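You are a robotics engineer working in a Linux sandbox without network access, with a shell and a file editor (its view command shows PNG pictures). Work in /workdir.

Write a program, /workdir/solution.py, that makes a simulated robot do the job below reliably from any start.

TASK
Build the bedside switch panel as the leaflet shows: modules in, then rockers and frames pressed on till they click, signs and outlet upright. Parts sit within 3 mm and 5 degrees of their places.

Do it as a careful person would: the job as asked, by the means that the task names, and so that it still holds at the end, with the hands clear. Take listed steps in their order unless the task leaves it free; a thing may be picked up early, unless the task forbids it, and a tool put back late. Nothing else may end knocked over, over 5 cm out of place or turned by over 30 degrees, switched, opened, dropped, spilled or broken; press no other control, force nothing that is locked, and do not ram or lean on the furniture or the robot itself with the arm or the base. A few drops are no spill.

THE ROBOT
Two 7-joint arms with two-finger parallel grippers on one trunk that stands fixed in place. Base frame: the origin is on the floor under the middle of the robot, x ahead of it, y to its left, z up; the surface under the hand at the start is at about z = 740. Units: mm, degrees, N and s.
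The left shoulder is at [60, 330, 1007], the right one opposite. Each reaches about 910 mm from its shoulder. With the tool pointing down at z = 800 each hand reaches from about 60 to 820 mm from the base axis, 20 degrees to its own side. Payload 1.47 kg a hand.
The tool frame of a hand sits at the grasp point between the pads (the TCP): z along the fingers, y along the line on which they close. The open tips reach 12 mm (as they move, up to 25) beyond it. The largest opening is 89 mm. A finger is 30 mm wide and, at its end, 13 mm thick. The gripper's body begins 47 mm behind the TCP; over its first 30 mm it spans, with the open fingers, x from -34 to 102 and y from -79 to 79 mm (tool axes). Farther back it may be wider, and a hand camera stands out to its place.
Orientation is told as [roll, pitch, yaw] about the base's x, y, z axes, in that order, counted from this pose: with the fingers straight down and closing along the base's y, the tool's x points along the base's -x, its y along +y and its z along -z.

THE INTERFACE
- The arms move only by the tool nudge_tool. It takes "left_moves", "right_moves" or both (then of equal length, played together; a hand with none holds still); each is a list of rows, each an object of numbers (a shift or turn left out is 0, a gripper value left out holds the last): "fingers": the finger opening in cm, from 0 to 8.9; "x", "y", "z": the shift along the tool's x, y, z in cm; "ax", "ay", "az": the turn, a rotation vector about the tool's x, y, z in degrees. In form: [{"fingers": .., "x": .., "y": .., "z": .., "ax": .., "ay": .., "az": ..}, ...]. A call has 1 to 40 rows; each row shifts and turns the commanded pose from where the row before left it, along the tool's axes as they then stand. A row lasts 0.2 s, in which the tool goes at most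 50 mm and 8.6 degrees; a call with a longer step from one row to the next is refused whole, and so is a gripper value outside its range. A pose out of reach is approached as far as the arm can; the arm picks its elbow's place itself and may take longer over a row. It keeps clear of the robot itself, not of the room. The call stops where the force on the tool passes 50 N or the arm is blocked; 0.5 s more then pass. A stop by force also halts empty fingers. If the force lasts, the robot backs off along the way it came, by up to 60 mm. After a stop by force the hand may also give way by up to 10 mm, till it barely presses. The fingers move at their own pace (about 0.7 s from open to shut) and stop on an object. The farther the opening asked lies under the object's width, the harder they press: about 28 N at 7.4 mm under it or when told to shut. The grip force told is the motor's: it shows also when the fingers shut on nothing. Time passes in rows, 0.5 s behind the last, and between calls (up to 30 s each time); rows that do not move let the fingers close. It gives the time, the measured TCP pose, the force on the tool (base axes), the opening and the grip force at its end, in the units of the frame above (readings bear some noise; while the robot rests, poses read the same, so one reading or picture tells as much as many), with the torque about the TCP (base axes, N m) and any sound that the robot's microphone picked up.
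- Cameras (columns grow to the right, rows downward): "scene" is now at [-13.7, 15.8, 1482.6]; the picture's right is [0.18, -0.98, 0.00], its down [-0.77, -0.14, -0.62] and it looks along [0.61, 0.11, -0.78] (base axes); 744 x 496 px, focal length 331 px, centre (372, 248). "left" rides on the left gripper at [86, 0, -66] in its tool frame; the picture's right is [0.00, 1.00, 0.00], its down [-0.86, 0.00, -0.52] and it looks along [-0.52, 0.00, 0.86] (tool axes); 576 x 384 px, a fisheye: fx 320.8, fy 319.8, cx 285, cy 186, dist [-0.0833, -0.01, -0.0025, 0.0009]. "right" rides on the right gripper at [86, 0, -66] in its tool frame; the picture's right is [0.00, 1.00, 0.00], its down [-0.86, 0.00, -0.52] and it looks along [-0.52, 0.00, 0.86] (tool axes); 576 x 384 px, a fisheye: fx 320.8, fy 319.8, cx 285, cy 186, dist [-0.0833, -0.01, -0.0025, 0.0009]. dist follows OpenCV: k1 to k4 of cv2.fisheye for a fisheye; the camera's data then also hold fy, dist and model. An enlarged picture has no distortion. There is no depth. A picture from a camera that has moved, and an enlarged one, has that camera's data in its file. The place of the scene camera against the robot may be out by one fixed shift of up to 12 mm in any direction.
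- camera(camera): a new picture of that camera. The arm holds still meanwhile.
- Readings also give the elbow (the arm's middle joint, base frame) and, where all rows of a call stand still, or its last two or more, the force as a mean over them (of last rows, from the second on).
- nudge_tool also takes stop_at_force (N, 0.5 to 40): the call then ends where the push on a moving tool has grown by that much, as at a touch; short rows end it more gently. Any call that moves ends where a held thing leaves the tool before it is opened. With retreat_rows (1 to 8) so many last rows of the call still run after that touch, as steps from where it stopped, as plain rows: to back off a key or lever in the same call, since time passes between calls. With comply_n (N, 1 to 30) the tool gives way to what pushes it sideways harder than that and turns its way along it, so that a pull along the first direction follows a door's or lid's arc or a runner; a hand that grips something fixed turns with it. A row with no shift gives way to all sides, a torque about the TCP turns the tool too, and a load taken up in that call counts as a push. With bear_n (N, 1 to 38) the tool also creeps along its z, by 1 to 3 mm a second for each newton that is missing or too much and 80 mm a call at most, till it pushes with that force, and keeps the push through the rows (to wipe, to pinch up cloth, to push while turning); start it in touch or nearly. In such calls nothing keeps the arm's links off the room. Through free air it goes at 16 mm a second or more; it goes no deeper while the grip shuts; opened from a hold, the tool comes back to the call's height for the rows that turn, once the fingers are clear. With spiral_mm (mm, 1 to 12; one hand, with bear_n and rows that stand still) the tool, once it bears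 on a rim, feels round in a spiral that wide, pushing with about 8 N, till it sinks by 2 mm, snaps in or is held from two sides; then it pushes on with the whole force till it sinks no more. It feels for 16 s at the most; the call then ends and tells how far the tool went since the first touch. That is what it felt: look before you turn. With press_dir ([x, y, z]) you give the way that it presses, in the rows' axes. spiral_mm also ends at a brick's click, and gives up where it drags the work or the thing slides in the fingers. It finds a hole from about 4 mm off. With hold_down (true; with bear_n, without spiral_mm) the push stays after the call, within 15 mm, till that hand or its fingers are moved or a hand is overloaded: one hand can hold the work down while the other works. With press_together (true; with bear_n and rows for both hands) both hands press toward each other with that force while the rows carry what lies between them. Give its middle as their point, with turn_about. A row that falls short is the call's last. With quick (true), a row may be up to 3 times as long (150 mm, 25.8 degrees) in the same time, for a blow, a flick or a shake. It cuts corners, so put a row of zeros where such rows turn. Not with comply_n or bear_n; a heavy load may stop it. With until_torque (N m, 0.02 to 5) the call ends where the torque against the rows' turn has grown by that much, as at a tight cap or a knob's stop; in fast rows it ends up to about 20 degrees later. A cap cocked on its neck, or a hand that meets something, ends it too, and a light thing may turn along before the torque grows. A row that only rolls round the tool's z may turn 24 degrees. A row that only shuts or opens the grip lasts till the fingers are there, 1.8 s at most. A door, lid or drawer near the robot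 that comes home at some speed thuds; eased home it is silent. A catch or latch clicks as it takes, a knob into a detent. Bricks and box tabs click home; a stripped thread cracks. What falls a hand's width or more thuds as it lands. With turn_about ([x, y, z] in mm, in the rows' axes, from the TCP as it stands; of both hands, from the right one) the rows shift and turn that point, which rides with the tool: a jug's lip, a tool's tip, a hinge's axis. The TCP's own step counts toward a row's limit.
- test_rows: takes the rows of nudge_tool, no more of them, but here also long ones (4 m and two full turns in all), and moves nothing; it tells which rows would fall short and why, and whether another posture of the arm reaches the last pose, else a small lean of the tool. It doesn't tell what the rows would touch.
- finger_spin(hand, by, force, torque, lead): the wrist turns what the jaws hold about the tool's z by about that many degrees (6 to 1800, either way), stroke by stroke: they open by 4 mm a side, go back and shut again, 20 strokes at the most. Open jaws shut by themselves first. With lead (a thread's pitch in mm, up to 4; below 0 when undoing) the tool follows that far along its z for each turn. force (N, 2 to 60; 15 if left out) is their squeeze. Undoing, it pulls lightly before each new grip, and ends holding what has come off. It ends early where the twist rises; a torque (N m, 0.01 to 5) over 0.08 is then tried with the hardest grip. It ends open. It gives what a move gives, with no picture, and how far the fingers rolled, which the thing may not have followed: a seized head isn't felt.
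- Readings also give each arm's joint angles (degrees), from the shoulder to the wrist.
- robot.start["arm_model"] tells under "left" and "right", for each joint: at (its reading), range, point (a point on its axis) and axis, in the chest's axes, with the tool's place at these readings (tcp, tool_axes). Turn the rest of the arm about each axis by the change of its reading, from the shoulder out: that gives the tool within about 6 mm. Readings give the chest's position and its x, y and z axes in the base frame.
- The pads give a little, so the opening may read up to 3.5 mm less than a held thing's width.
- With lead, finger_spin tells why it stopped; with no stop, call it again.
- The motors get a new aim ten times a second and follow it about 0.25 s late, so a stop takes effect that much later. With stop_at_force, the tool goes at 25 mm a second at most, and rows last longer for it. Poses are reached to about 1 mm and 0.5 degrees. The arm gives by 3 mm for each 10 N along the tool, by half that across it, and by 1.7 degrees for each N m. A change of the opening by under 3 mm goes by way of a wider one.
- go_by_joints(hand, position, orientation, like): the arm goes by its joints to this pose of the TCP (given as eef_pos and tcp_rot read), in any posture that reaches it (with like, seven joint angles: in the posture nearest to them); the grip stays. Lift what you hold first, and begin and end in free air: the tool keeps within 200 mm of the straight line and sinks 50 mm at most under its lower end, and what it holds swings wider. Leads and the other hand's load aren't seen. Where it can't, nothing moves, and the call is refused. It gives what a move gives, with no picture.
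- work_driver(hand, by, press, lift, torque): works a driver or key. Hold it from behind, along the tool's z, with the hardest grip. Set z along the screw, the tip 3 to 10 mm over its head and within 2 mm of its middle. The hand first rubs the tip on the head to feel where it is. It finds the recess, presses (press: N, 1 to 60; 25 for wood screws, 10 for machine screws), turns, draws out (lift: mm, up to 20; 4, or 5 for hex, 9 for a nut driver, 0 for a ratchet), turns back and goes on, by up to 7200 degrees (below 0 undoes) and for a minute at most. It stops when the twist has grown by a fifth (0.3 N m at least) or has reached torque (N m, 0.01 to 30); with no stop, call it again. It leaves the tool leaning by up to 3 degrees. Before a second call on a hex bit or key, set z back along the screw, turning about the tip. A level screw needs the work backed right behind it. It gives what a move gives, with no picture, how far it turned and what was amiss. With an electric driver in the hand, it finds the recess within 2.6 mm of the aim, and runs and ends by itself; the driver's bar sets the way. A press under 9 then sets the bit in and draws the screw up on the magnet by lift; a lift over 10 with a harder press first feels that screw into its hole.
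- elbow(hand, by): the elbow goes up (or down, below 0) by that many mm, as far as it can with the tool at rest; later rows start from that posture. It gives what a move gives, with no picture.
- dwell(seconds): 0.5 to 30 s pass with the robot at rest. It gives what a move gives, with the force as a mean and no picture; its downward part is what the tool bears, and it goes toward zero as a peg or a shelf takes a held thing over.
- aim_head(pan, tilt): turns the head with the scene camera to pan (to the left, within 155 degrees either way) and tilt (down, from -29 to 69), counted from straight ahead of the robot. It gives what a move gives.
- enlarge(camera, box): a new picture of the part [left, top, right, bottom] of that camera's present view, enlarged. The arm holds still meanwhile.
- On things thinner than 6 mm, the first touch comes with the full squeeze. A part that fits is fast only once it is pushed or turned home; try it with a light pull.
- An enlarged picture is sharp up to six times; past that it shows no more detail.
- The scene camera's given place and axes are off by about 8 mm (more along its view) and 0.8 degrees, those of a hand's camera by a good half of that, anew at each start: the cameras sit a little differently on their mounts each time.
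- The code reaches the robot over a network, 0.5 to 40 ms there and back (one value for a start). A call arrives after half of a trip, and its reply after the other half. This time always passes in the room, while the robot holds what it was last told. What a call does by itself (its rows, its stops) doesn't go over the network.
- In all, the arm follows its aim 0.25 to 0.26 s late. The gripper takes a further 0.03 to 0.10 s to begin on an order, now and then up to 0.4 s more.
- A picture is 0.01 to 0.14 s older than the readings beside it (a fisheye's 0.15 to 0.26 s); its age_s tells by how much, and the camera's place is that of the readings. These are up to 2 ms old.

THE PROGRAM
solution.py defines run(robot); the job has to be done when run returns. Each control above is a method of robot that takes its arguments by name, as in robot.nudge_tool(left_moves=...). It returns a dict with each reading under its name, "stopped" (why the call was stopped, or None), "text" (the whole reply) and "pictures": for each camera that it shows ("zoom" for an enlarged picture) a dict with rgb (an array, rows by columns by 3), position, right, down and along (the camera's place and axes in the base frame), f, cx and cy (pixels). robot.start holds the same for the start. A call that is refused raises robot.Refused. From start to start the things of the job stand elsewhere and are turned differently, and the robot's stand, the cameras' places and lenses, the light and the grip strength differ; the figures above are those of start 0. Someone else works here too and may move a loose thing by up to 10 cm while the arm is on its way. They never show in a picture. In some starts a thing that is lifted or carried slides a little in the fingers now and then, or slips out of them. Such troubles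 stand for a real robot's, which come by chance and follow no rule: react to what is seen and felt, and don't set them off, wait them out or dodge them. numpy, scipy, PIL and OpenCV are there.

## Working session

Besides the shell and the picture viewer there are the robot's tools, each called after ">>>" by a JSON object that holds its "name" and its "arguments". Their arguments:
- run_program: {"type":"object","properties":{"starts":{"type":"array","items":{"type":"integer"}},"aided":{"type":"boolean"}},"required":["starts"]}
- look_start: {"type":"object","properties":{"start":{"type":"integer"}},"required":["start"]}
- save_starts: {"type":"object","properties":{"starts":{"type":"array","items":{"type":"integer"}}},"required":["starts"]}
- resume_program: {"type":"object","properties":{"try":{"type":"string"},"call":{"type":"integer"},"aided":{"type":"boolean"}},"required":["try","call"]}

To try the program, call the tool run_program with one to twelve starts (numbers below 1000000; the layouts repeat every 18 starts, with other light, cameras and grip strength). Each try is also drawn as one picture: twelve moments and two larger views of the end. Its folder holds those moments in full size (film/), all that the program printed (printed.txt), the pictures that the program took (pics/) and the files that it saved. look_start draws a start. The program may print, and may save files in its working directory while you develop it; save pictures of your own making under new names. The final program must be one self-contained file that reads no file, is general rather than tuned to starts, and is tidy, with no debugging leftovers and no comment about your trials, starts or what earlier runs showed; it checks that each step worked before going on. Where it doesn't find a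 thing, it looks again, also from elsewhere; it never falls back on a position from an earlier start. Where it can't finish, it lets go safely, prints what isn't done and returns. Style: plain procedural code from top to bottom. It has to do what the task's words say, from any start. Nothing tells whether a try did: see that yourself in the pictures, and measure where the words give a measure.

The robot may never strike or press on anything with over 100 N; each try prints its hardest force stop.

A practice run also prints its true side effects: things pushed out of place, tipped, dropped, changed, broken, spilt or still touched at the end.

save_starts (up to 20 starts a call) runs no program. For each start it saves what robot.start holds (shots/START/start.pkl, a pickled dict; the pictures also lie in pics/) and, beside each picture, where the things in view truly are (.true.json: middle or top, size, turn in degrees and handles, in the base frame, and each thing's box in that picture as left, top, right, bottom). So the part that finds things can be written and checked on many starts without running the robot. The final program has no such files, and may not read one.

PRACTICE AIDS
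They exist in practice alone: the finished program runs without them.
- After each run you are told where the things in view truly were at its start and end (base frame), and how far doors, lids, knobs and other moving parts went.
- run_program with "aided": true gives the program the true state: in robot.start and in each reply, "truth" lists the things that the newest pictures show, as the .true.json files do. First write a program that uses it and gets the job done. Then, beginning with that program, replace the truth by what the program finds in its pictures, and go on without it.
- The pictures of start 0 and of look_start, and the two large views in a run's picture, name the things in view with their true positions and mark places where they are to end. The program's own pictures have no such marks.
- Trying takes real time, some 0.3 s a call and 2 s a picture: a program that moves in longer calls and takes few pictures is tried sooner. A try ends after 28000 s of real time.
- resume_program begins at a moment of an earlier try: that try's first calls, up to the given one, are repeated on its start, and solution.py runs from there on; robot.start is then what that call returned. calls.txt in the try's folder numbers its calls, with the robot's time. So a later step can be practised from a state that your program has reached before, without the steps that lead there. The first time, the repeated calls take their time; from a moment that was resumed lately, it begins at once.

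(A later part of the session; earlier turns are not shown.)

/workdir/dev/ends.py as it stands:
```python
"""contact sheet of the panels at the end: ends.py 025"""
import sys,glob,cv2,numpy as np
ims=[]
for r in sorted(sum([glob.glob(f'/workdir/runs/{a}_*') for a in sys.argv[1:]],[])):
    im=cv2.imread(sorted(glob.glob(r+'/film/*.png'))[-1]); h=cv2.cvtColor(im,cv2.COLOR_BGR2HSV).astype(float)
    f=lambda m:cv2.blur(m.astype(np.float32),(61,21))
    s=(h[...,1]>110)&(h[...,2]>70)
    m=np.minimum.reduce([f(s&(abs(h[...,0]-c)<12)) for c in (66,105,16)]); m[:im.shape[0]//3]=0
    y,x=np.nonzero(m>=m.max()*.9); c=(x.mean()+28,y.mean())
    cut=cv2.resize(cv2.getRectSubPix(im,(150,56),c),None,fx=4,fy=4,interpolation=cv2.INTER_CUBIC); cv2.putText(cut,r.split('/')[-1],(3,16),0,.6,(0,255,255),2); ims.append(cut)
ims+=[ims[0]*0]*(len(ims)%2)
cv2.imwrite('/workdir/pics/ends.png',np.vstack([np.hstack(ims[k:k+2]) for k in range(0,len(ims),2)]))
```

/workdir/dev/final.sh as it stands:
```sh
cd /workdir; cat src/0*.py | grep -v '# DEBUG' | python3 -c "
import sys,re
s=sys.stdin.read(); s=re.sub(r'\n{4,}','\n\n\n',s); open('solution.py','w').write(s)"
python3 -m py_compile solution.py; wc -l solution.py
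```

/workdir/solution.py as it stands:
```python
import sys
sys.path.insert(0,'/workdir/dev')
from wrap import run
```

View /workdir/pics/ends.png

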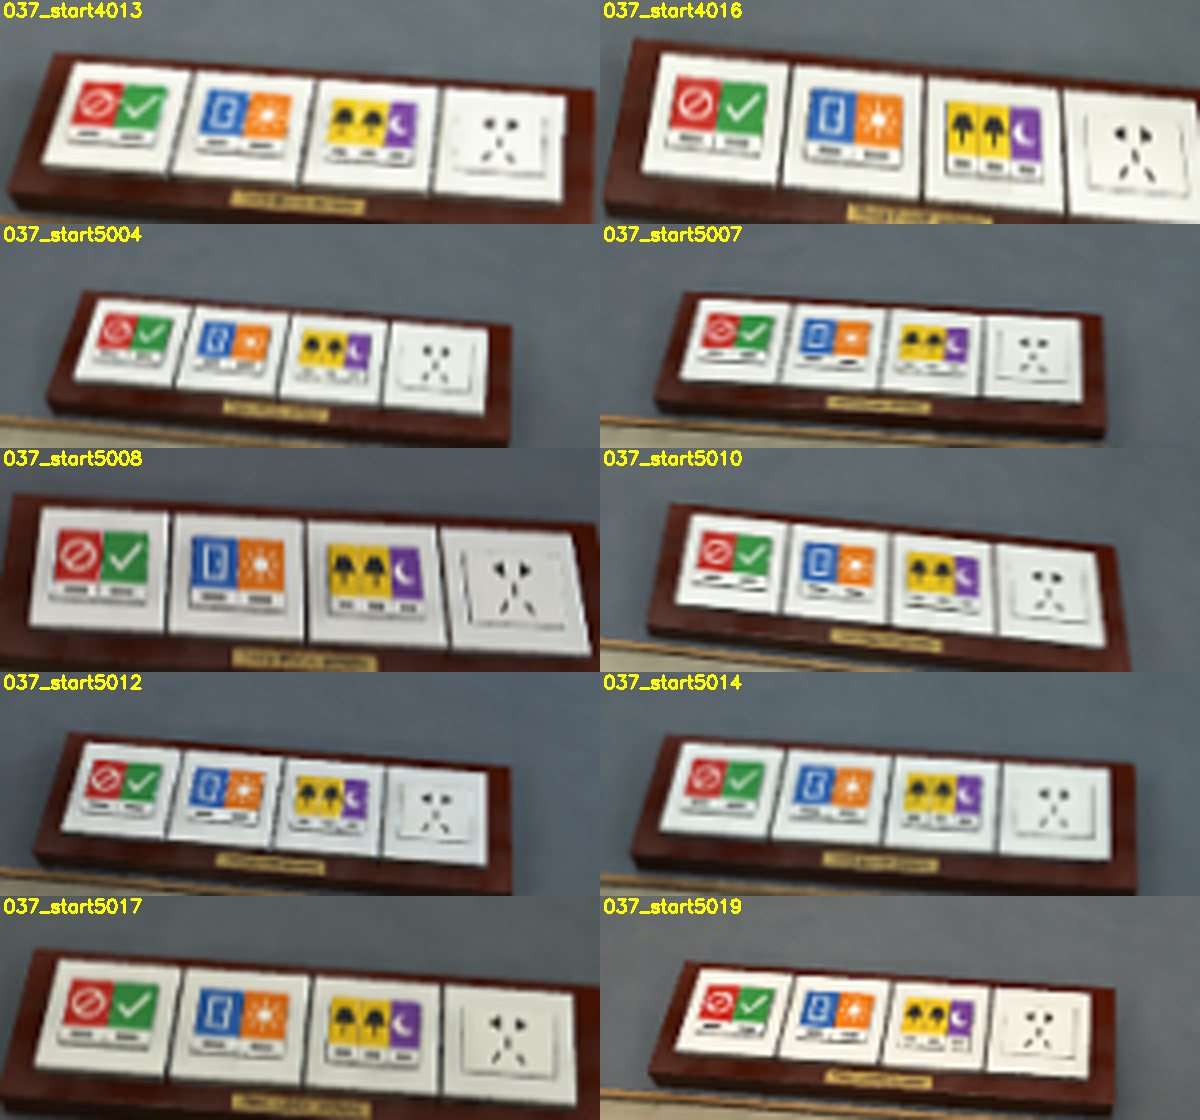

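```bash
cd /workdir; for s in 5010 5017; do echo "#### $s"; awk '/FILL yellow rocker 24/{f=1} f' runs/037_start$s/log.txt | grep "FILL\|snap\|pop\|press\|take \|click\|bear\|spiral" | cut -c1-210; done
```

```text
#### 5010
 800.6 c599 == FILL yellow rocker 24.2
 822.0 c612  take True off [-0.9  0.2 -0.3] op 20.2
 844.8 c627  take True off [-0.5 -0.   0.5] op 50.0
 859.9 c642     go_by_joints ['heard: pop'] F [-0.1, -0.1, -0.2] op 50.0
 859.9 c642 NOTE heard: pop
 866.6 c649     nudge_tool ['heard: snap'] F [-1.6, 2.5, 3.5] op 50.0
 866.6 c649   press True [ 0.3  0.1 -0.4] r[-0.2 -0.3 -0.3]
 878.3 c658 NOTE bear10
 880.0 c660 NOTE press_on yellow rocker 0
 887.0 c665     nudge_tool ['heard: snap', 'stopped in row 10 (left hand): TOUCH'] F [0.6, -0.4, 1.1] op 0.1
 888.0 c666 NOTE press_on yellow rocker 1
 888.0 c666 == FILL purple rocker 64.8
 911.2 c681  take True off [ 0.2 -0.6  0.7] op 49.8
 932.7 c696  take True off [ 0.  -0.2  0.2] op 49.9
 990.6 c711  take True off [0.3 0.6 0.7] op 50.2
1011.0 c726  take True off [0.  0.3 0.6] op 50.2
1028.3 c743     nudge_tool ['heard: snap', 'stopped in row 6 (right hand): TOUCH'] F [0.2, -0.8, 1.0] op 50.2
1028.3 c743   press True [-0.2 -0.1 -0.3] r[ 0.3 -0.2  0.1]
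1031.3 c746 == FILL frame -133.5
1047.6 c757  take True off [ 0.1 -0.1  1.2] op 86.1
1061.0 c769 NOTE bear6
1063.1 c770     nudge_tool ['heard: snap', 'stopped in row 7 (right hand): TOUCH'] F [-1.7, -2.3, -0.5] op 86.1
1063.1 c770   press True [ 0.8  0.1 -0.9] r[-0.  -0.4 -0.2]
1065.8 c773 == FILL frame -44.5
1079.3 c784  take True off [0.4 0.3 1.6] op 86.2
1094.5 c799 NOTE bear6
1096.8 c800     nudge_tool ['heard: snap', 'stopped in row 7 (right hand): TOUCH'] F [0.5, -1.1, 0.7] op 86.2
1096.8 c800   press True [ 1.  -0.1 -0.8] r[-0.   0.1  0.2]
1100.1 c803 == FILL frame 44.5
1114.1 c816  take True off [ 0.6 -0.6  0.9] op 85.9
1129.9 c828     nudge_tool ['heard: snap', 'stopped in row 14 (right hand): TOUCH'] F [1.0, 0.2, -0.1] op 85.9
1129.9 c828   press True [ 1.2 -0.  -0.7] r[-0.2 -0.7 -0.8]
1131.1 c829     nudge_tool ['heard: pop'] F [0.4, 0.3, -0.1] op 88.7
1131.1 c829 NOTE heard: pop
1139.8 c836 NOTE bear10
1140.7 c837 NOTE press_on yellow rocker 0
1148.5 c843 NOTE bear10
1150.2 c845 NOTE press_on purple rocker 0
1158.4 c851 NOTE bear10
1159.3 c852 NOTE press_on yellow rocker 0
1165.8 c857     nudge_tool ['heard: snap', 'stopped in row 9 (right hand): TOUCH'] F [0.2, -0.4, 0.4] op 57.9
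1166.9 c858 NOTE press_on frame 1
1166.9 c858 == FILL frame 133.5
1181.1 c869  take True off [-0.8  0.5  1.2] op 86.2
1205.7 c892     nudge_tool ['heard: snap', 'stopped in row 14 (right hand): TOUCH'] F [0.9, -2.6, -2.7] op 86.2
1205.7 c892   press True [ 1.  -0.1 -0.8] r[ 0.  -0.2 -0.1]
#### 5017
 956.2 c619 == FILL yellow rocker 24.2
 971.0 c628  take True off [ 0.5  0.2 -0.1] op 50.0
 989.3 c644     nudge_tool ['heard: snap', 'stopped in row 6 (left hand): TOUCH'] F [-0.2, 0.7, 0.6] op 50.0
 989.3 c644   press True [ 0.7  0.5 -0.3] r[-0.2 -0.   0.1]
 992.3 c647 == FILL purple rocker 64.8
1024.4 c667  take True off [ 0.3 -0.3  0.2] op 19.4
1048.2 c682  take True off [ 0.1 -0.1  0.8] op 49.9
1068.5 c701     nudge_tool ['heard: snap'] F [-1.5, -0.8, 4.3] op 49.9
1068.5 c701   press True [ 0.2  0.3 -0.2] r[ 0.1  0.  -0.3]
1071.9 c704 == FILL frame -133.5
1091.9 c719  take True off [-0.  -0.7  0.8] op 86.0
1109.2 c737 NOTE bear6
1111.9 c738     nudge_tool ['heard: snap', 'stopped in row 10 (left hand): TOUCH'] F [1.2, 2.8, -0.2] op 86.0
1111.9 c738   press True [-0.8  0.1 -0.5] r[0.1 0.2 0.2]
1113.1 c739     nudge_tool ['heard: pop'] F [0.9, 0.2, -0.8] op 88.7
1113.1 c739 NOTE heard: pop
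1122.0 c746 NOTE bear10
1123.7 c748 NOTE press_on red rocker 0
1131.5 c754 NOTE bear10
1133.1 c756 NOTE press_on green rocker 0
1139.9 c761     nudge_tool ['heard: snap', 'stopped in row 10 (left hand): TOUCH'] F [-1.0, 1.3, 0.8] op 57.9
1140.9 c762 NOTE press_on frame 1
1140.9 c762 == FILL frame -44.5
1152.5 c772  take True off [ 0.2 -0.3 -0.2] op 86.1
1176.3 c797     nudge_tool ['heard: snap'] F [1.1, 2.0, 2.1] op 86.1
1176.3 c797   press True [-1.2 -0.  -0.2] r[0.1 0.2 0.2]
1179.1 c800 == FILL frame 44.5
1201.3 c817  take False off [ 0.4  0.9 43.5] op 88.1
1201.3 c817 NOTE take failed frame
1214.9 c827  take False off [-0.5 -0.1 40.4] op 88.2
1214.9 c827 NOTE take failed frame
1226.5 c835  take True off [ 0.7  0.3 -0.2] op 17.6
1250.0 c852  take True off [ 0.3 -0.5  1. ] op 86.1
1265.3 c863     nudge_tool ['heard: snap', 'stopped in row 14 (right hand): TOUCH'] F [0.0, 0.3, 0.4] op 86.1
1265.3 c863   press True [ 1.  -0.2 -0.5] r[-0.1 -0.2 -0.3]
1268.6 c866 == FILL frame 133.5
1282.9 c877  take True off [ 1.5 -0.4  1.2] op 86.0
1299.6 c891     nudge_tool ['heard: snap', 'stopped in row 14 (right hand): TOUCH'] F [0.3, -2.2, -0.1] op 86.0
1299.6 c891   press True [ 1.3  0.1 -0.9] r[ 0.  -0.1 -0.3]
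```

```bash
cd /workdir; echo "0 0" > dev/drop.txt; echo 0 > dev/phantoms.txt; sh dev/final.sh; grep -n -i "debug\|trace\|open(\|pickle\|import \|truth\|/workdir\|start [0-9]" solution.py; awk 'length>120' solution.py; python3 - <<'EOF'
import ast,re
s=open('/workdir/solution.py').read(); t=ast.parse(s)
names=[n.name for n in t.body if isinstance(n,ast.FunctionDef)]+[x.id for n in t.body if isinstance(n,ast.Assign) for tg in n.targets for x in ast.walk(tg) if isinstance(x,ast.Name)]
print('unused',[n for n in names if len(re.findall(r'\b'+n+r'\b',s))<2])
print('dups',[n for n in set(names) if names.count(n)>1])
for f in ast.walk(t):
    if isinstance(f,ast.FunctionDef):
        st={x.id for x in ast.walk(f) if isinstance(x,ast.Name) and isinstance(x.ctx,ast.Store)}|{a.arg for a in f.args.args}
        ld={x.id for x in ast.walk(f) if isinstance(x,ast.Name) and isinstance(x.ctx,ast.Load)}
        if st-ld-{'_'}: print(f.name,st-ld-{'_'})
print(sorted(set(re.findall(r'job\.(\w+)',s))))
EOF
grep -n "#" solution.py; cp solution.py dev/final_038.py; rm -rf dev/src_038; cp -r src dev/src_038; python3 -c "print([(n,n%18) for n in [7002+19*k for k in range(18)]])"
```

```text
2052 solution.py
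10:import itertools
11:import math
12:from types import SimpleNamespace as Record
14:import cv2
15:import numpy as np
16:from numpy.lib.stride_tricks import sliding_window_view
17:from scipy.optimize import least_squares
18:from scipy.spatial import ConvexHull
19:from scipy.spatial.transform import Rotation
unused ['run']
dups []
['aim', 'avoided', 'bias', 'done', 'hand', 'leaflet', 'loose', 'mat', 'mount', 'out_of_reach', 'panel', 'panel_lost', 'phantoms', 'pops', 'readings', 'robot', 'snaps', 'unseen', 'white']
22:# ---------------------------------------------------------------- geometry
125:# ---------------------------------------------------------------- the things and the leaflet's plan
240:# ---------------------------------------------------------------- pictures
400:# ---------------------------------------------------------------- finding things in pictures
795:# ---------------------------------------------------------------- the arms
939:# ---------------------------------------------------------------- looking
1221:# ---------------------------------------------------------------- planning grips
1514:# ---------------------------------------------------------------- handling
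1867:# ---------------------------------------------------------------- the job
[(7002, 0), (7021, 1), (7040, 2), (7059, 3), (7078, 4), (7097, 5), (7116, 6), (7135, 7), (7154, 8), (7173, 9), (7192, 10), (7211, 11), (7230, 12), (7249, 13), (7268, 14), (7287, 15), (7306, 16), (7325, 17)]
```

>>> {"name": "run_program", "arguments": {"starts": [7002,7021,7040,7059,7078,7097,7116,7135,7154,7173,7192,7211]}}

```text
start 7002: the program ran to its end; ended at 1027 s after 813 calls; force stops 0; side effects: none; picture: runs/038_start7002/film.png
truly, at the start (base frame, mm): wide switch module middle [550.0, 354.0, 767.0], turned 79.0 degrees; wide switch module middle [548.0, -15.0, 767.0], turned -90.0 degrees; wide switch module middle [685.0, 423.0, 763.0], turned 149.0 degrees; wide switch module middle [706.0, 85.0, 755.0], turned -178.0 degrees; narrow switch module middle [706.0, 346.0, 749.0], turned 37.0 degrees; narrow switch module middle [530.0, 120.0, 767.0], turned -90.0 degrees; narrow switch module middle [445.0, 557.0, 752.0], turned 100.0 degrees; outlet module middle [548.0, -93.0, 768.0], turned -90.0 degrees; wide rocker middle [668.0, -156.0, 754.0], turned -98.0 degrees; wide rocker middle [628.0, 280.0, 754.0], turned -90.0 degrees; wide rocker middle [660.0, -102.0, 754.0], turned -109.0 degrees; wide rocker middle [642.0, 216.0, 754.0], turned -135.0 degrees; narrow rocker middle [620.0, 397.0, 754.0], turned 164.0 degrees; narrow rocker middle [618.0, 144.0, 754.0], turned -124.0 degrees; narrow rocker middle [543.0, 72.0, 754.0], turned 127.0 degrees; cover frame middle [425.0, 425.0, 756.0], turned -90.0 degrees
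truly, at the end (base frame, mm): wide switch module middle [430.0, 259.0, 773.0], turned 90.0 degrees; wide switch module middle [430.0, 170.0, 773.0], turned -90.0 degrees; wide switch module middle [430.0, 200.0, 773.0], turned 90.0 degrees; narrow switch module middle [430.0, 76.0, 773.0], turned -90.0 degrees; narrow switch module middle [430.0, 117.0, 773.0], turned -90.0 degrees; outlet module middle [430.0, 6.0, 774.0], turned -90.0 degrees; wide rocker middle [430.0, 289.0, 790.0], turned -90.0 degrees; wide rocker middle [430.0, 259.0, 790.0], turned -90.0 degrees; wide rocker middle [430.0, 200.0, 790.0], turned -90.0 degrees; wide rocker middle [430.0, 170.0, 790.0], turned -91.0 degrees; narrow rocker middle [430.0, 117.0, 790.0], turned -90.0 degrees; narrow rocker middle [430.0, 96.0, 790.0], turned -90.0 degrees; narrow rocker middle [430.0, 76.0, 790.0], turned -90.0 degrees; cover frame middle [430.0, 185.0, 784.0], turned -90.0 degrees; cover frame middle [430.0, 96.0, 784.0], turned 90.0 degrees; cover frame middle [430.0, 274.0, 784.0], turned 90.0 degrees
The panel is built.

start 7021: the program ran to its end; ended at 944 s after 743 calls; force stops 0; side effects: none; picture: runs/038_start7021/film.png
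truly, at the start (base frame, mm): wide switch module middle [763.0, 354.0, 757.0], turned -74.0 degrees; wide switch module middle [696.0, -160.0, 767.0], turned -144.0 degrees; wide switch module middle [440.0, 322.0, 767.0], turned -92.0 degrees; wide switch module middle [705.0, 146.0, 767.0], turned 85.0 degrees; narrow switch module middle [642.0, 125.0, 767.0], turned 28.0 degrees; narrow switch module middle [522.0, 332.0, 767.0], turned -116.0 degrees; narrow switch module middle [388.0, 50.0, 757.0], turned -8.0 degrees; outlet module middle [598.0, -143.0, 768.0], turned -90.0 degrees; wide rocker middle [725.0, 8.0, 752.0], turned -90.0 degrees; wide rocker middle [692.0, 331.0, 754.0], turned -145.0 degrees; wide rocker middle [805.0, -189.0, 744.0], turned 154.0 degrees; wide rocker middle [604.0, 192.0, 754.0], turned 75.0 degrees; narrow rocker middle [542.0, 386.0, 754.0], turned -108.0 degrees; narrow rocker middle [607.0, 50.0, 754.0], turned -103.0 degrees; narrow rocker middle [732.0, 67.0, 751.0], turned 115.0 degrees; cover frame middle [435.0, 440.0, 756.0], turned -160.0 degrees
truly, at the end (base frame, mm): wide switch module middle [481.0, 234.0, 773.0], turned -91.0 degrees; wide switch module middle [480.0, 115.0, 773.0], turned -90.0 degrees; wide switch module middle [481.0, 204.0, 773.0], turned -91.0 degrees; wide switch module middle [481.0, 145.0, 773.0], turned 90.0 degrees; narrow switch module middle [480.0, 40.0, 773.0], turned -90.0 degrees; narrow switch module middle [480.0, 61.0, 773.0], turned -90.0 degrees; narrow switch module middle [480.0, 20.0, 773.0], turned 89.0 degrees; outlet module middle [479.0, -48.0, 774.0], turned -90.0 degrees; wide rocker middle [481.0, 234.0, 790.0], turned -90.0 degrees; wide rocker middle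 [481.0, 204.0, 790.0], turned -90.0 degrees; wide rocker middle [481.0, 145.0, 790.0], turned -90.0 degrees; wide rocker middle [480.0, 115.0, 790.0], turned -90.0 degrees; narrow rocker middle [480.0, 61.0, 790.0], turned -91.0 degrees; narrow rocker middle [480.0, 40.0, 790.0], turned -91.0 degrees; narrow rocker middle [480.0, 20.0, 790.0], turned -91.0 degrees; cover frame middle [481.0, 219.0, 784.0], turned 89.0 degrees
The panel is built.

start 7040: the program ran to its end; ended at 952 s after 746 calls; force stops 0; side effects: none; picture: runs/038_start7040/film.png
truly, at the start (base frame, mm): wide switch module middle [591.0, 131.0, 757.0], turned 173.0 degrees; wide switch module middle [430.0, -196.0, 767.0], turned 77.0 degrees; wide switch module middle [398.0, 239.0, 767.0], turned -103.0 degrees; wide switch module middle [561.0, -54.0, 767.0], turned 131.0 degrees; narrow switch module middle [344.0, 357.0, 753.0], turned -76.0 degrees; narrow switch module middle [476.0, -71.0, 767.0], turned -173.0 degrees; narrow switch module middle [418.0, 92.0, 767.0], turned 178.0 degrees; outlet module middle [590.0, -385.0, 764.0], turned 23.0 degrees; wide rocker middle [434.0, -144.0, 754.0], turned -80.0 degrees; wide rocker middle [477.0, 141.0, 754.0], turned -49.0 degrees; wide rocker middle [524.0, -161.0, 754.0], turned 73.0 degrees; wide rocker middle [495.0, 22.0, 754.0], turned 151.0 degrees; narrow rocker middle [561.0, 297.0, 754.0], turned -16.0 degrees; narrow rocker middle [514.0, -355.0, 754.0], turned 43.0 degrees; narrow rocker middle [447.0, -284.0, 754.0], turned 41.0 degrees; cover frame middle [284.0, 222.0, 756.0], turned 179.0 degrees
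truly, at the end (base frame, mm): wide switch module middle [330.0, 58.0, 773.0], turned -90.0 degrees; wide switch module middle [330.0, -31.0, 773.0], turned -90.0 degrees; wide switch module middle [330.0, 88.0, 773.0], turned -90.0 degrees; wide switch module middle [330.0, -1.0, 773.0], turned 90.0 degrees; narrow switch module middle [330.0, -84.0, 773.0], turned 91.0 degrees; narrow switch module middle [330.0, -124.0, 773.0], turned 90.0 degrees; narrow switch module middle [330.0, -104.0, 773.0], turned -90.0 degrees; outlet module middle [330.0, -193.0, 774.0], turned -90.0 degrees; wide rocker middle [330.0, 88.0, 790.0], turned -90.0 degrees; wide rocker middle [330.0, 58.0, 790.0], turned -90.0 degrees; wide rocker middle [330.0, -1.0, 790.0], turned -90.0 degrees; wide rocker middle [330.0, -31.0, 790.0], turned -90.0 degrees; narrow rocker middle [330.0, -84.0, 790.0], turned -90.0 degrees; narrow rocker middle [330.0, -104.0, 790.0], turned -89.0 degrees; narrow rocker middle [330.0, -124.0, 790.0], turned -90.0 degrees; cover frame middle [330.0, -16.0, 784.0], turned 90.0 degrees
The panel is built.

start 7059: the program ran to its end; ended at 752 s after 614 calls; force stops 0; side effects: none; picture: runs/038_start7059/film.png
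truly, at the start (base frame, mm): wide switch module middle [548.0, 132.0, 767.0], turned -90.0 degrees; wide switch module middle [689.0, -60.0, 757.0], turned 169.0 degrees; wide switch module middle [534.0, 349.0, 767.0], turned 88.0 degrees; wide switch module middle [548.0, 2.0, 767.0], turned -90.0 degrees; narrow switch module middle [612.0, 271.0, 767.0], turned 88.0 degrees; narrow switch module middle [562.0, 55.0, 767.0], turned 173.0 degrees; narrow switch module middle [548.0, 202.0, 767.0], turned -90.0 degrees; outlet module middle [403.0, -285.0, 768.0], turned -77.0 degrees; wide rocker middle [639.0, -52.0, 754.0], turned -9.0 degrees; wide rocker middle [624.0, 315.0, 754.0], turned -88.0 degrees; wide rocker middle [522.0, -64.0, 754.0], turned 179.0 degrees; wide rocker middle [663.0, 151.0, 754.0], turned -11.0 degrees; narrow rocker middle [434.0, 451.0, 754.0], turned 81.0 degrees; narrow rocker middle [651.0, -249.0, 754.0], turned 20.0 degrees; narrow rocker middle [644.0, 27.0, 754.0], turned -173.0 degrees; cover frame middle [425.0, 375.0, 756.0], turned -90.0 degrees
truly, at the end (base frame, mm): wide switch module middle [430.0, 209.0, 773.0], turned -90.0 degrees; wide switch module middle [430.0, 120.0, 773.0], turned -90.0 degrees; wide switch module middle [430.0, 239.0, 773.0], turned 90.0 degrees; wide switch module middle [430.0, 150.0, 773.0], turned -90.0 degrees; narrow switch module middle [430.0, 65.0, 773.0], turned 90.0 degrees; narrow switch module middle [430.0, 25.0, 773.0], turned 90.0 degrees; narrow switch module middle [430.0, 45.0, 773.0], turned -90.0 degrees; outlet module middle [430.0, -44.0, 774.0], turned -90.0 degrees; wide rocker middle [430.0, 239.0, 790.0], turned -90.0 degrees; wide rocker middle [430.0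, 209.0, 790.0], turned -91.0 degrees; wide rocker middle [430.0, 150.0, 790.0], turned -90.0 degrees; wide rocker middle [430.0, 120.0, 790.0], turned -90.0 degrees; narrow rocker middle [430.0, 65.0, 790.0], turned -90.0 degrees; narrow rocker middle [430.0, 45.0, 790.0], turned -90.0 degrees; narrow rocker middle [430.0, 25.0, 790.0], turned -90.0 degrees; cover frame middle [430.0, 134.0, 784.0], turned -90.0 degrees
The panel is built.

start 7078: the program ran to its end; ended at 1098 s after 806 calls; force stops 0; side effects: none; picture: runs/038_start7078/film.png
truly, at the start (base frame, mm): wide switch module middle [432.0, -28.0, 767.0], turned 115.0 degrees; wide switch module middle [516.0, -319.0, 767.0], turned 107.0 degrees; wide switch module middle [521.0, 94.0, 767.0], turned 29.0 degrees; wide switch module middle [525.0, -140.0, 767.0], turned -5.0 degrees; narrow switch module middle [448.0, 117.0, 767.0], turned -90.0 degrees; narrow switch module middle [456.0, -162.0, 767.0], turned -2.0 degrees; narrow switch module middle [587.0, 251.0, 762.0], turned 55.0 degrees; outlet module middle [487.0, -246.0, 768.0], turned -108.0 degrees; wide rocker middle [286.0, -300.0, 754.0], turned 9.0 degrees; wide rocker middle [446.0, 53.0, 754.0], turned 73.0 degrees; wide rocker middle [589.0, -333.0, 750.0], turned -54.0 degrees; wide rocker middle [572.0, 18.0, 753.0], turned 33.0 degrees; narrow rocker middle [412.0, 202.0, 754.0], turned 103.0 degrees; narrow rocker middle [579.0, -419.0, 749.0], turned 180.0 degrees; narrow rocker middle [582.0, -186.0, 751.0], turned -117.0 degrees; cover frame middle [293.0, 246.0, 756.0], turned 42.0 degrees
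truly, at the end (base frame, mm): wide switch module middle [330.0, 58.0, 773.0], turned -89.0 degrees; wide switch module middle [330.0, -31.0, 773.0], turned -90.0 degrees; wide switch module middle [330.0, 88.0, 773.0], turned -90.0 degrees; wide switch module middle [330.0, -1.0, 773.0], turned -90.0 degrees; narrow switch module middle [330.0, -104.0, 773.0], turned -89.0 degrees; narrow switch module middle [330.0, -125.0, 773.0], turned -91.0 degrees; narrow switch module middle [330.0, -84.0, 773.0], turned -90.0 degrees; outlet module middle [330.0, -193.0, 774.0], turned -90.0 degrees; wide rocker middle [330.0, 88.0, 790.0], turned -89.0 degrees; wide rocker middle [330.0, 58.0, 790.0], turned -89.0 degrees; wide rocker middle [330.0, -1.0, 790.0], turned -90.0 degrees; wide rocker middle [330.0, -31.0, 790.0], turned -90.0 degrees; narrow rocker middle [330.0, -84.0, 790.0], turned -90.0 degrees; narrow rocker middle [330.0, -104.0, 790.0], turned -91.0 degrees; narrow rocker middle [330.0, -125.0, 790.0], turned -90.0 degrees; cover frame middle [330.0, -16.0, 784.0], turned -90.0 degrees
Slipped out of the fingers: outlet
Slipped out of the fingers: outlet
Slipped out of the fingers: purple rocker
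The panel is built.

start 7097: the program ran to its end; ended at 833 s after 663 calls; force stops 0; side effects: none; picture: runs/038_start7097/film.png
truly, at the start (base frame, mm): wide switch module middle [448.0, 132.0, 767.0], turned -90.0 degrees; wide switch module middle [563.0, -276.0, 767.0], turned 11.0 degrees; wide switch module middle [566.0, 271.0, 767.0], turned -165.0 degrees; wide switch module middle [454.0, 196.0, 767.0], turned 38.0 degrees; narrow switch module middle [482.0, 287.0, 767.0], turned -170.0 degrees; narrow switch module middle [545.0, 175.0, 767.0], turned -120.0 degrees; narrow switch module middle [237.0, 111.0, 757.0], turned 16.0 degrees; outlet module middle [455.0, -102.0, 768.0], turned 113.0 degrees; wide rocker middle [558.0, -25.0, 754.0], turned -146.0 degrees; wide rocker middle [568.0, 35.0, 754.0], turned 83.0 degrees; wide rocker middle [577.0, -97.0, 752.0], turned 124.0 degrees; wide rocker middle [605.0, 144.0, 744.0], turned -6.0 degrees; narrow rocker middle [565.0, 400.0, 754.0], turned -56.0 degrees; narrow rocker middle [638.0, -177.0, 744.0], turned 142.0 degrees; narrow rocker middle [534.0, -203.0, 754.0], turned -80.0 degrees; cover frame middle [325.0, 436.0, 756.0], turned -75.0 degrees
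truly, at the end (base frame, mm): wide switch module middle [330.0, 150.0, 773.0], turned -91.0 degrees; wide switch module middle [330.0, 120.0, 773.0], turned 90.0 degrees; wide switch module middle [330.0, 240.0, 773.0], turned -90.0 degrees; wide switch module middle [330.0, 209.0, 773.0], turned -90.0 degrees; narrow switch module middle [330.0, 66.0, 773.0], turned 90.0 degrees; narrow switch module middle [330.0, 46.0, 773.0], turned -90.0 degrees; narrow switch module middle [330.0, 26.0, 773.0], turned 90.0 degrees; outlet module middle [329.0, -43.0, 774.0], turned -90.0 degrees; wide rocker middle [330.0, 240.0, 790.0], turned -90.0 degrees; wide rocker middle [330.0, 209.0, 790.0], turned -90.0 degrees; wide rocker middle [330.0, 150.0, 790.0], turned -90.0 degrees; wide rocker middle [330.0, 120.0, 790.0], turned -90.0 degrees; narrow rocker middle [330.0, 66.0, 790.0], turned -90.0 degrees; narrow rocker middle [330.0, 46.0, 790.0], turned -90.0 degrees; narrow rocker middle [330.0, 26.0, 790.0], turned -90.0 degrees; cover frame middle [330.0, 224.0, 784.0], turned -90.0 degrees
The panel is built.

start 7116: the program ran to its end; ended at 929 s after 750 calls; force stops 0; side effects: none; picture: runs/038_start7116/film.png
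truly, at the start (base frame, mm): wide switch module middle [519.0, 11.0, 767.0], turned 54.0 degrees; wide switch module middle [522.0, -182.0, 767.0], turned 110.0 degrees; wide switch module middle [548.0, 275.0, 767.0], turned -23.0 degrees; wide switch module middle [459.0, -182.0, 767.0], turned 6.0 degrees; narrow switch module middle [419.0, 75.0, 767.0], turned -12.0 degrees; narrow switch module middle [589.0, -123.0, 762.0], turned 94.0 degrees; narrow switch module middle [448.0, 7.0, 767.0], turned 176.0 degrees; outlet module middle [448.0, -293.0, 768.0], turned -90.0 degrees; wide rocker middle [518.0, -66.0, 754.0], turned 66.0 degrees; wide rocker middle [528.0, 80.0, 754.0], turned -90.0 degrees; wide rocker middle [594.0, -277.0, 744.0], turned 175.0 degrees; wide rocker middle [591.0, 42.0, 744.0], turned -178.0 degrees; narrow rocker middle [619.0, 206.0, 744.0], turned -31.0 degrees; narrow rocker middle [563.0, -388.0, 754.0], turned 126.0 degrees; narrow rocker middle [586.0, -32.0, 744.0], turned -16.0 degrees; cover frame middle [285.0, 219.0, 756.0], turned -18.0 degrees
truly, at the end (base frame, mm): wide switch module middle [331.0, 58.0, 773.0], turned 90.0 degrees; wide switch module middle [331.0, 0.0, 773.0], turned 90.0 degrees; wide switch module middle [331.0, 88.0, 773.0], turned -90.0 degrees; wide switch module middle [330.0, -31.0, 773.0], turned 90.0 degrees; narrow switch module middle [330.0, -85.0, 773.0], turned 90.0 degrees; narrow switch module middle [330.0, -125.0, 773.0], turned 90.0 degrees; narrow switch module middle [330.0, -104.0, 773.0], turned -91.0 degrees; outlet module middle [330.0, -193.0, 774.0], turned -90.0 degrees; wide rocker middle [331.0, 88.0, 790.0], turned -90.0 degrees; wide rocker middle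 [331.0, 58.0, 790.0], turned -90.0 degrees; wide rocker middle [331.0, 0.0, 790.0], turned -90.0 degrees; wide rocker middle [330.0, -31.0, 790.0], turned -90.0 degrees; narrow rocker middle [330.0, -85.0, 790.0], turned -90.0 degrees; narrow rocker middle [330.0, -104.0, 790.0], turned -90.0 degrees; narrow rocker middle [330.0, -125.0, 790.0], turned -90.0 degrees; cover frame middle [330.0, -16.0, 784.0], turned -90.0 degrees
The panel is built.

start 7135: the program ran to its end; ended at 793 s after 646 calls; force stops 0; side effects: none; picture: runs/038_start7135/film.png
truly, at the start (base frame, mm): wide switch module middle [642.0, 152.0, 767.0], turned -107.0 degrees; wide switch module middle [548.0, -65.0, 767.0], turned -90.0 degrees; wide switch module middle [548.0, 332.0, 767.0], turned -90.0 degrees; wide switch module middle [548.0, 2.0, 767.0], turned -90.0 degrees; narrow switch module middle [668.0, 444.0, 767.0], turned -8.0 degrees; narrow switch module middle [561.0, 78.0, 767.0], turned -62.0 degrees; narrow switch module middle [335.0, 160.0, 757.0], turned 172.0 degrees; outlet module middle [652.0, -65.0, 768.0], turned 176.0 degrees; wide rocker middle [645.0, 45.0, 754.0], turned -105.0 degrees; wide rocker middle [539.0, 221.0, 754.0], turned -106.0 degrees; wide rocker middle [660.0, -7.0, 754.0], turned -97.0 degrees; wide rocker middle [652.0, 214.0, 754.0], turned 79.0 degrees; narrow rocker middle [389.0, 461.0, 754.0], turned -23.0 degrees; narrow rocker middle [674.0, -191.0, 753.0], turned 92.0 degrees; narrow rocker middle [666.0, 374.0, 754.0], turned -133.0 degrees; cover frame middle [425.0, 375.0, 756.0], turned -90.0 degrees
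truly, at the end (base frame, mm): wide switch module middle [430.0, 208.0, 773.0], turned -90.0 degrees; wide switch module middle [429.0, 119.0, 773.0], turned -90.0 degrees; wide switch module middle [430.0, 238.0, 773.0], turned -90.0 degrees; wide switch module middle [429.0, 149.0, 773.0], turned -90.0 degrees; narrow switch module middle [429.0, 65.0, 773.0], turned -90.0 degrees; narrow switch module middle [429.0, 25.0, 773.0], turned -90.0 degrees; narrow switch module middle [429.0, 45.0, 773.0], turned 89.0 degrees; outlet module middle [429.0, -44.0, 774.0], turned -90.0 degrees; wide rocker middle [430.0, 238.0, 790.0], turned -90.0 degrees; wide rocker middle [430.0, 208.0, 790.0], turned -90.0 degrees; wide rocker middle [429.0, 149.0, 790.0], turned -90.0 degrees; wide rocker middle [429.0, 119.0, 790.0], turned -90.0 degrees; narrow rocker middle [429.0, 65.0, 790.0], turned -90.0 degrees; narrow rocker middle [429.0, 45.0, 790.0], turned -90.0 degrees; narrow rocker middle [429.0, 25.0, 790.0], turned -90.0 degrees; cover frame middle [430.0, 134.0, 784.0], turned -90.0 degrees
The panel is built.

start 7154: the program ran to its end; ended at 811 s after 661 calls; force stops 0; side effects: none; picture: runs/038_start7154/film.png
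truly, at the start (base frame, mm): wide switch module middle [448.0, 132.0, 767.0], turned -90.0 degrees; wide switch module middle [448.0, -65.0, 767.0], turned -90.0 degrees; wide switch module middle [464.0, 241.0, 767.0], turned -148.0 degrees; wide switch module middle [509.0, 37.0, 767.0], turned -83.0 degrees; narrow switch module middle [551.0, 358.0, 767.0], turned 29.0 degrees; narrow switch module middle [534.0, -23.0, 767.0], turned -143.0 degrees; narrow switch module middle [594.0, 17.0, 757.0], turned 5.0 degrees; outlet module middle [377.0, -296.0, 768.0], turned -126.0 degrees; wide rocker middle [449.0, -122.0, 754.0], turned 165.0 degrees; wide rocker middle [449.0, 60.0, 754.0], turned -176.0 degrees; wide rocker middle [521.0, -306.0, 752.0], turned 59.0 degrees; wide rocker middle [568.0, 165.0, 754.0], turned 41.0 degrees; narrow rocker middle [488.0, 314.0, 754.0], turned -106.0 degrees; narrow rocker middle [604.0, -180.0, 744.0], turned 60.0 degrees; narrow rocker middle [528.0, 90.0, 754.0], turned -90.0 degrees; cover frame middle [320.0, 400.0, 756.0], turned -54.0 degrees
truly, at the end (base frame, mm): wide switch module middle [330.0, 209.0, 773.0], turned -89.0 degrees; wide switch module middle [330.0, 120.0, 773.0], turned -90.0 degrees; wide switch module middle [330.0, 239.0, 773.0], turned -90.0 degrees; wide switch module middle [330.0, 150.0, 773.0], turned -90.0 degrees; narrow switch module middle [330.0, 66.0, 773.0], turned -90.0 degrees; narrow switch module middle [330.0, 26.0, 773.0], turned -91.0 degrees; narrow switch module middle [330.0, 46.0, 773.0], turned 90.0 degrees; outlet module middle [329.0, -44.0, 774.0], turned -90.0 degrees; wide rocker middle [330.0, 239.0, 790.0], turned -90.0 degrees; wide rocker middle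 [330.0, 209.0, 790.0], turned -90.0 degrees; wide rocker middle [330.0, 150.0, 790.0], turned -90.0 degrees; wide rocker middle [330.0, 120.0, 790.0], turned -90.0 degrees; narrow rocker middle [330.0, 66.0, 790.0], turned -90.0 degrees; narrow rocker middle [330.0, 46.0, 790.0], turned -90.0 degrees; narrow rocker middle [330.0, 26.0, 790.0], turned -90.0 degrees; cover frame middle [330.0, 135.0, 784.0], turned -90.0 degrees
The panel is built.

start 7173: the program ran to its end; ended at 906 s after 713 calls; force stops 0; side effects: none; picture: runs/038_start7173/film.png
truly, at the start (base frame, mm): wide switch module middle [502.0, -84.0, 767.0], turned -157.0 degrees; wide switch module middle [614.0, -12.0, 767.0], turned -147.0 degrees; wide switch module middle [433.0, 435.0, 767.0], turned -115.0 degrees; wide switch module middle [498.0, 52.0, 767.0], turned -90.0 degrees; narrow switch module middle [660.0, 444.0, 749.0], turned -27.0 degrees; narrow switch module middle [536.0, 123.0, 767.0], turned -64.0 degrees; narrow switch module middle [658.0, 351.0, 749.0], turned 176.0 degrees; outlet module middle [394.0, -244.0, 768.0], turned -40.0 degrees; wide rocker middle [612.0, 82.0, 754.0], turned 130.0 degrees; wide rocker middle [616.0, 286.0, 754.0], turned 19.0 degrees; wide rocker middle [568.0, -92.0, 754.0], turned 39.0 degrees; wide rocker middle [525.0, 201.0, 754.0], turned -112.0 degrees; narrow rocker middle [543.0, 393.0, 754.0], turned -71.0 degrees; narrow rocker middle [635.0, -139.0, 744.0], turned -177.0 degrees; narrow rocker middle [607.0, 154.0, 754.0], turned -40.0 degrees; cover frame middle [339.0, 461.0, 756.0], turned 82.0 degrees
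truly, at the end (base frame, mm): wide switch module middle [381.0, 167.0, 773.0], turned -90.0 degrees; wide switch module middle [381.0, 197.0, 773.0], turned -90.0 degrees; wide switch module middle [380.0, 286.0, 773.0], turned -90.0 degrees; wide switch module middle [380.0, 256.0, 773.0], turned -89.0 degrees; narrow switch module middle [381.0, 113.0, 773.0], turned -90.0 degrees; narrow switch module middle [381.0, 73.0, 773.0], turned -90.0 degrees; narrow switch module middle [381.0, 93.0, 773.0], turned 90.0 degrees; outlet module middle [382.0, 5.0, 774.0], turned -90.0 degrees; wide rocker middle [380.0, 286.0, 790.0], turned -89.0 degrees; wide rocker middle [380.0, 256.0, 790.0], turned -90.0 degrees; wide rocker middle [381.0, 197.0, 790.0], turned -89.0 degrees; wide rocker middle [381.0, 167.0, 790.0], turned -89.0 degrees; narrow rocker middle [381.0, 113.0, 790.0], turned -90.0 degrees; narrow rocker middle [381.0, 93.0, 790.0], turned -90.0 degrees; narrow rocker middle [381.0, 73.0, 790.0], turned -90.0 degrees; cover frame middle [380.0, 182.0, 784.0], turned 90.0 degrees
The panel is built.

start 7192: the program ran to its end; ended at 1035 s after 781 calls; force stops 0; side effects: none; picture: runs/038_start7192/film.png
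truly, at the start (base frame, mm): wide switch module middle [548.0, 132.0, 767.0], turned -90.0 degrees; wide switch module middle [548.0, -65.0, 767.0], turned -90.0 degrees; wide switch module middle [667.0, 360.0, 767.0], turned 9.0 degrees; wide switch module middle [557.0, 19.0, 767.0], turned -2.0 degrees; narrow switch module middle [639.0, 106.0, 767.0], turned -4.0 degrees; narrow switch module middle [548.0, 67.0, 767.0], turned -90.0 degrees; narrow switch module middle [548.0, 202.0, 767.0], turned -90.0 degrees; outlet module middle [633.0, -151.0, 768.0], turned -8.0 degrees; wide rocker middle [664.0, 16.0, 754.0], turned -2.0 degrees; wide rocker middle [697.0, 130.0, 744.0], turned 176.0 degrees; wide rocker middle [682.0, -231.0, 751.0], turned 119.0 degrees; wide rocker middle [621.0, 198.0, 754.0], turned -115.0 degrees; narrow rocker middle [666.0, 273.0, 754.0], turned 100.0 degrees; narrow rocker middle [642.0, -76.0, 754.0], turned -44.0 degrees; narrow rocker middle [594.0, 319.0, 754.0], turned -65.0 degrees; cover frame middle [451.0, 416.0, 756.0], turned 162.0 degrees
truly, at the end (base frame, mm): wide switch module middle [431.0, 206.0, 773.0], turned -90.0 degrees; wide switch module middle [431.0, 116.0, 773.0], turned -90.0 degrees; wide switch module middle [431.0, 236.0, 773.0], turned -90.0 degrees; wide switch module middle [431.0, 146.0, 773.0], turned 90.0 degrees; narrow switch module middle [431.0, 42.0, 773.0], turned -90.0 degrees; narrow switch module middle [431.0, 23.0, 773.0], turned -90.0 degrees; narrow switch module middle [431.0, 62.0, 773.0], turned -90.0 degrees; outlet module middle [430.0, -46.0, 774.0], turned -90.0 degrees; wide rocker middle [431.0, 236.0, 790.0], turned -90.0 degrees; wide rocker middle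 [431.0, 206.0, 790.0], turned -90.0 degrees; wide rocker middle [431.0, 146.0, 790.0], turned -90.0 degrees; wide rocker middle [431.0, 116.0, 790.0], turned -90.0 degrees; narrow rocker middle [431.0, 62.0, 790.0], turned -89.0 degrees; narrow rocker middle [431.0, 42.0, 790.0], turned -90.0 degrees; narrow rocker middle [431.0, 23.0, 790.0], turned -90.0 degrees; cover frame middle [431.0, 131.0, 784.0], turned 90.0 degrees
The panel is built.

start 7211: the program ran to its end; ended at 979 s after 762 calls; force stops 0; side effects: none; picture: runs/038_start7211/film.png
truly, at the start (base frame, mm): wide switch module middle [606.0, 134.0, 767.0], turned 157.0 degrees; wide switch module middle [758.0, 14.0, 755.0], turned -159.0 degrees; wide switch module middle [581.0, 348.0, 767.0], turned 99.0 degrees; wide switch module middle [663.0, 270.0, 767.0], turned 137.0 degrees; narrow switch module middle [648.0, 372.0, 767.0], turned -179.0 degrees; narrow switch module middle [583.0, 56.0, 767.0], turned 140.0 degrees; narrow switch module middle [738.0, 466.0, 762.0], turned 115.0 degrees; outlet module middle [594.0, -33.0, 768.0], turned 144.0 degrees; wide rocker middle [727.0, 78.0, 752.0], turned 18.0 degrees; wide rocker middle [589.0, 251.0, 754.0], turned 131.0 degrees; wide rocker middle [735.0, -187.0, 750.0], turned -85.0 degrees; wide rocker middle [708.0, 152.0, 754.0], turned -5.0 degrees; narrow rocker middle [731.0, 342.0, 749.0], turned -7.0 degrees; narrow rocker middle [713.0, -108.0, 754.0], turned 92.0 degrees; narrow rocker middle [675.0, 34.0, 754.0], turned 171.0 degrees; cover frame middle [500.0, 462.0, 756.0], turned -36.0 degrees
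truly, at the end (base frame, mm): wide switch module middle [480.0, 200.0, 773.0], turned 90.0 degrees; wide switch module middle [480.0, 289.0, 773.0], turned 89.0 degrees; wide switch module middle [480.0, 259.0, 773.0], turned 90.0 degrees; narrow switch module middle [480.0, 96.0, 773.0], turned 90.0 degrees; narrow switch module middle [480.0, 75.0, 773.0], turned 90.0 degrees; narrow switch module middle [480.0, 116.0, 773.0], turned 90.0 degrees; outlet module middle [480.0, 7.0, 774.0], turned -90.0 degrees; wide rocker middle [480.0, 289.0, 790.0], turned -90.0 degrees; wide rocker middle [480.0, 259.0, 790.0], turned -90.0 degrees; wide rocker middle [480.0, 200.0, 790.0], turned -90.0 degrees; wide rocker middle [481.0, 169.0, 790.0], turned -90.0 degrees; narrow rocker middle [480.0, 116.0, 790.0], turned -90.0 degrees; narrow rocker middle [480.0, 96.0, 790.0], turned -90.0 degrees; narrow rocker middle [480.0, 75.0, 790.0], turned -90.0 degrees; cover frame middle [480.0, 184.0, 784.0], turned -90.0 degrees; cover frame middle [480.0, 95.0, 784.0], turned 90.0 degrees
The panel is built.
```

```bash
cd /workdir; cmp solution.py dev/final_038.py && echo same; wc -l solution.py; cd dev; python3 ends.py 038
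```

```text
same
2052 solution.py
```

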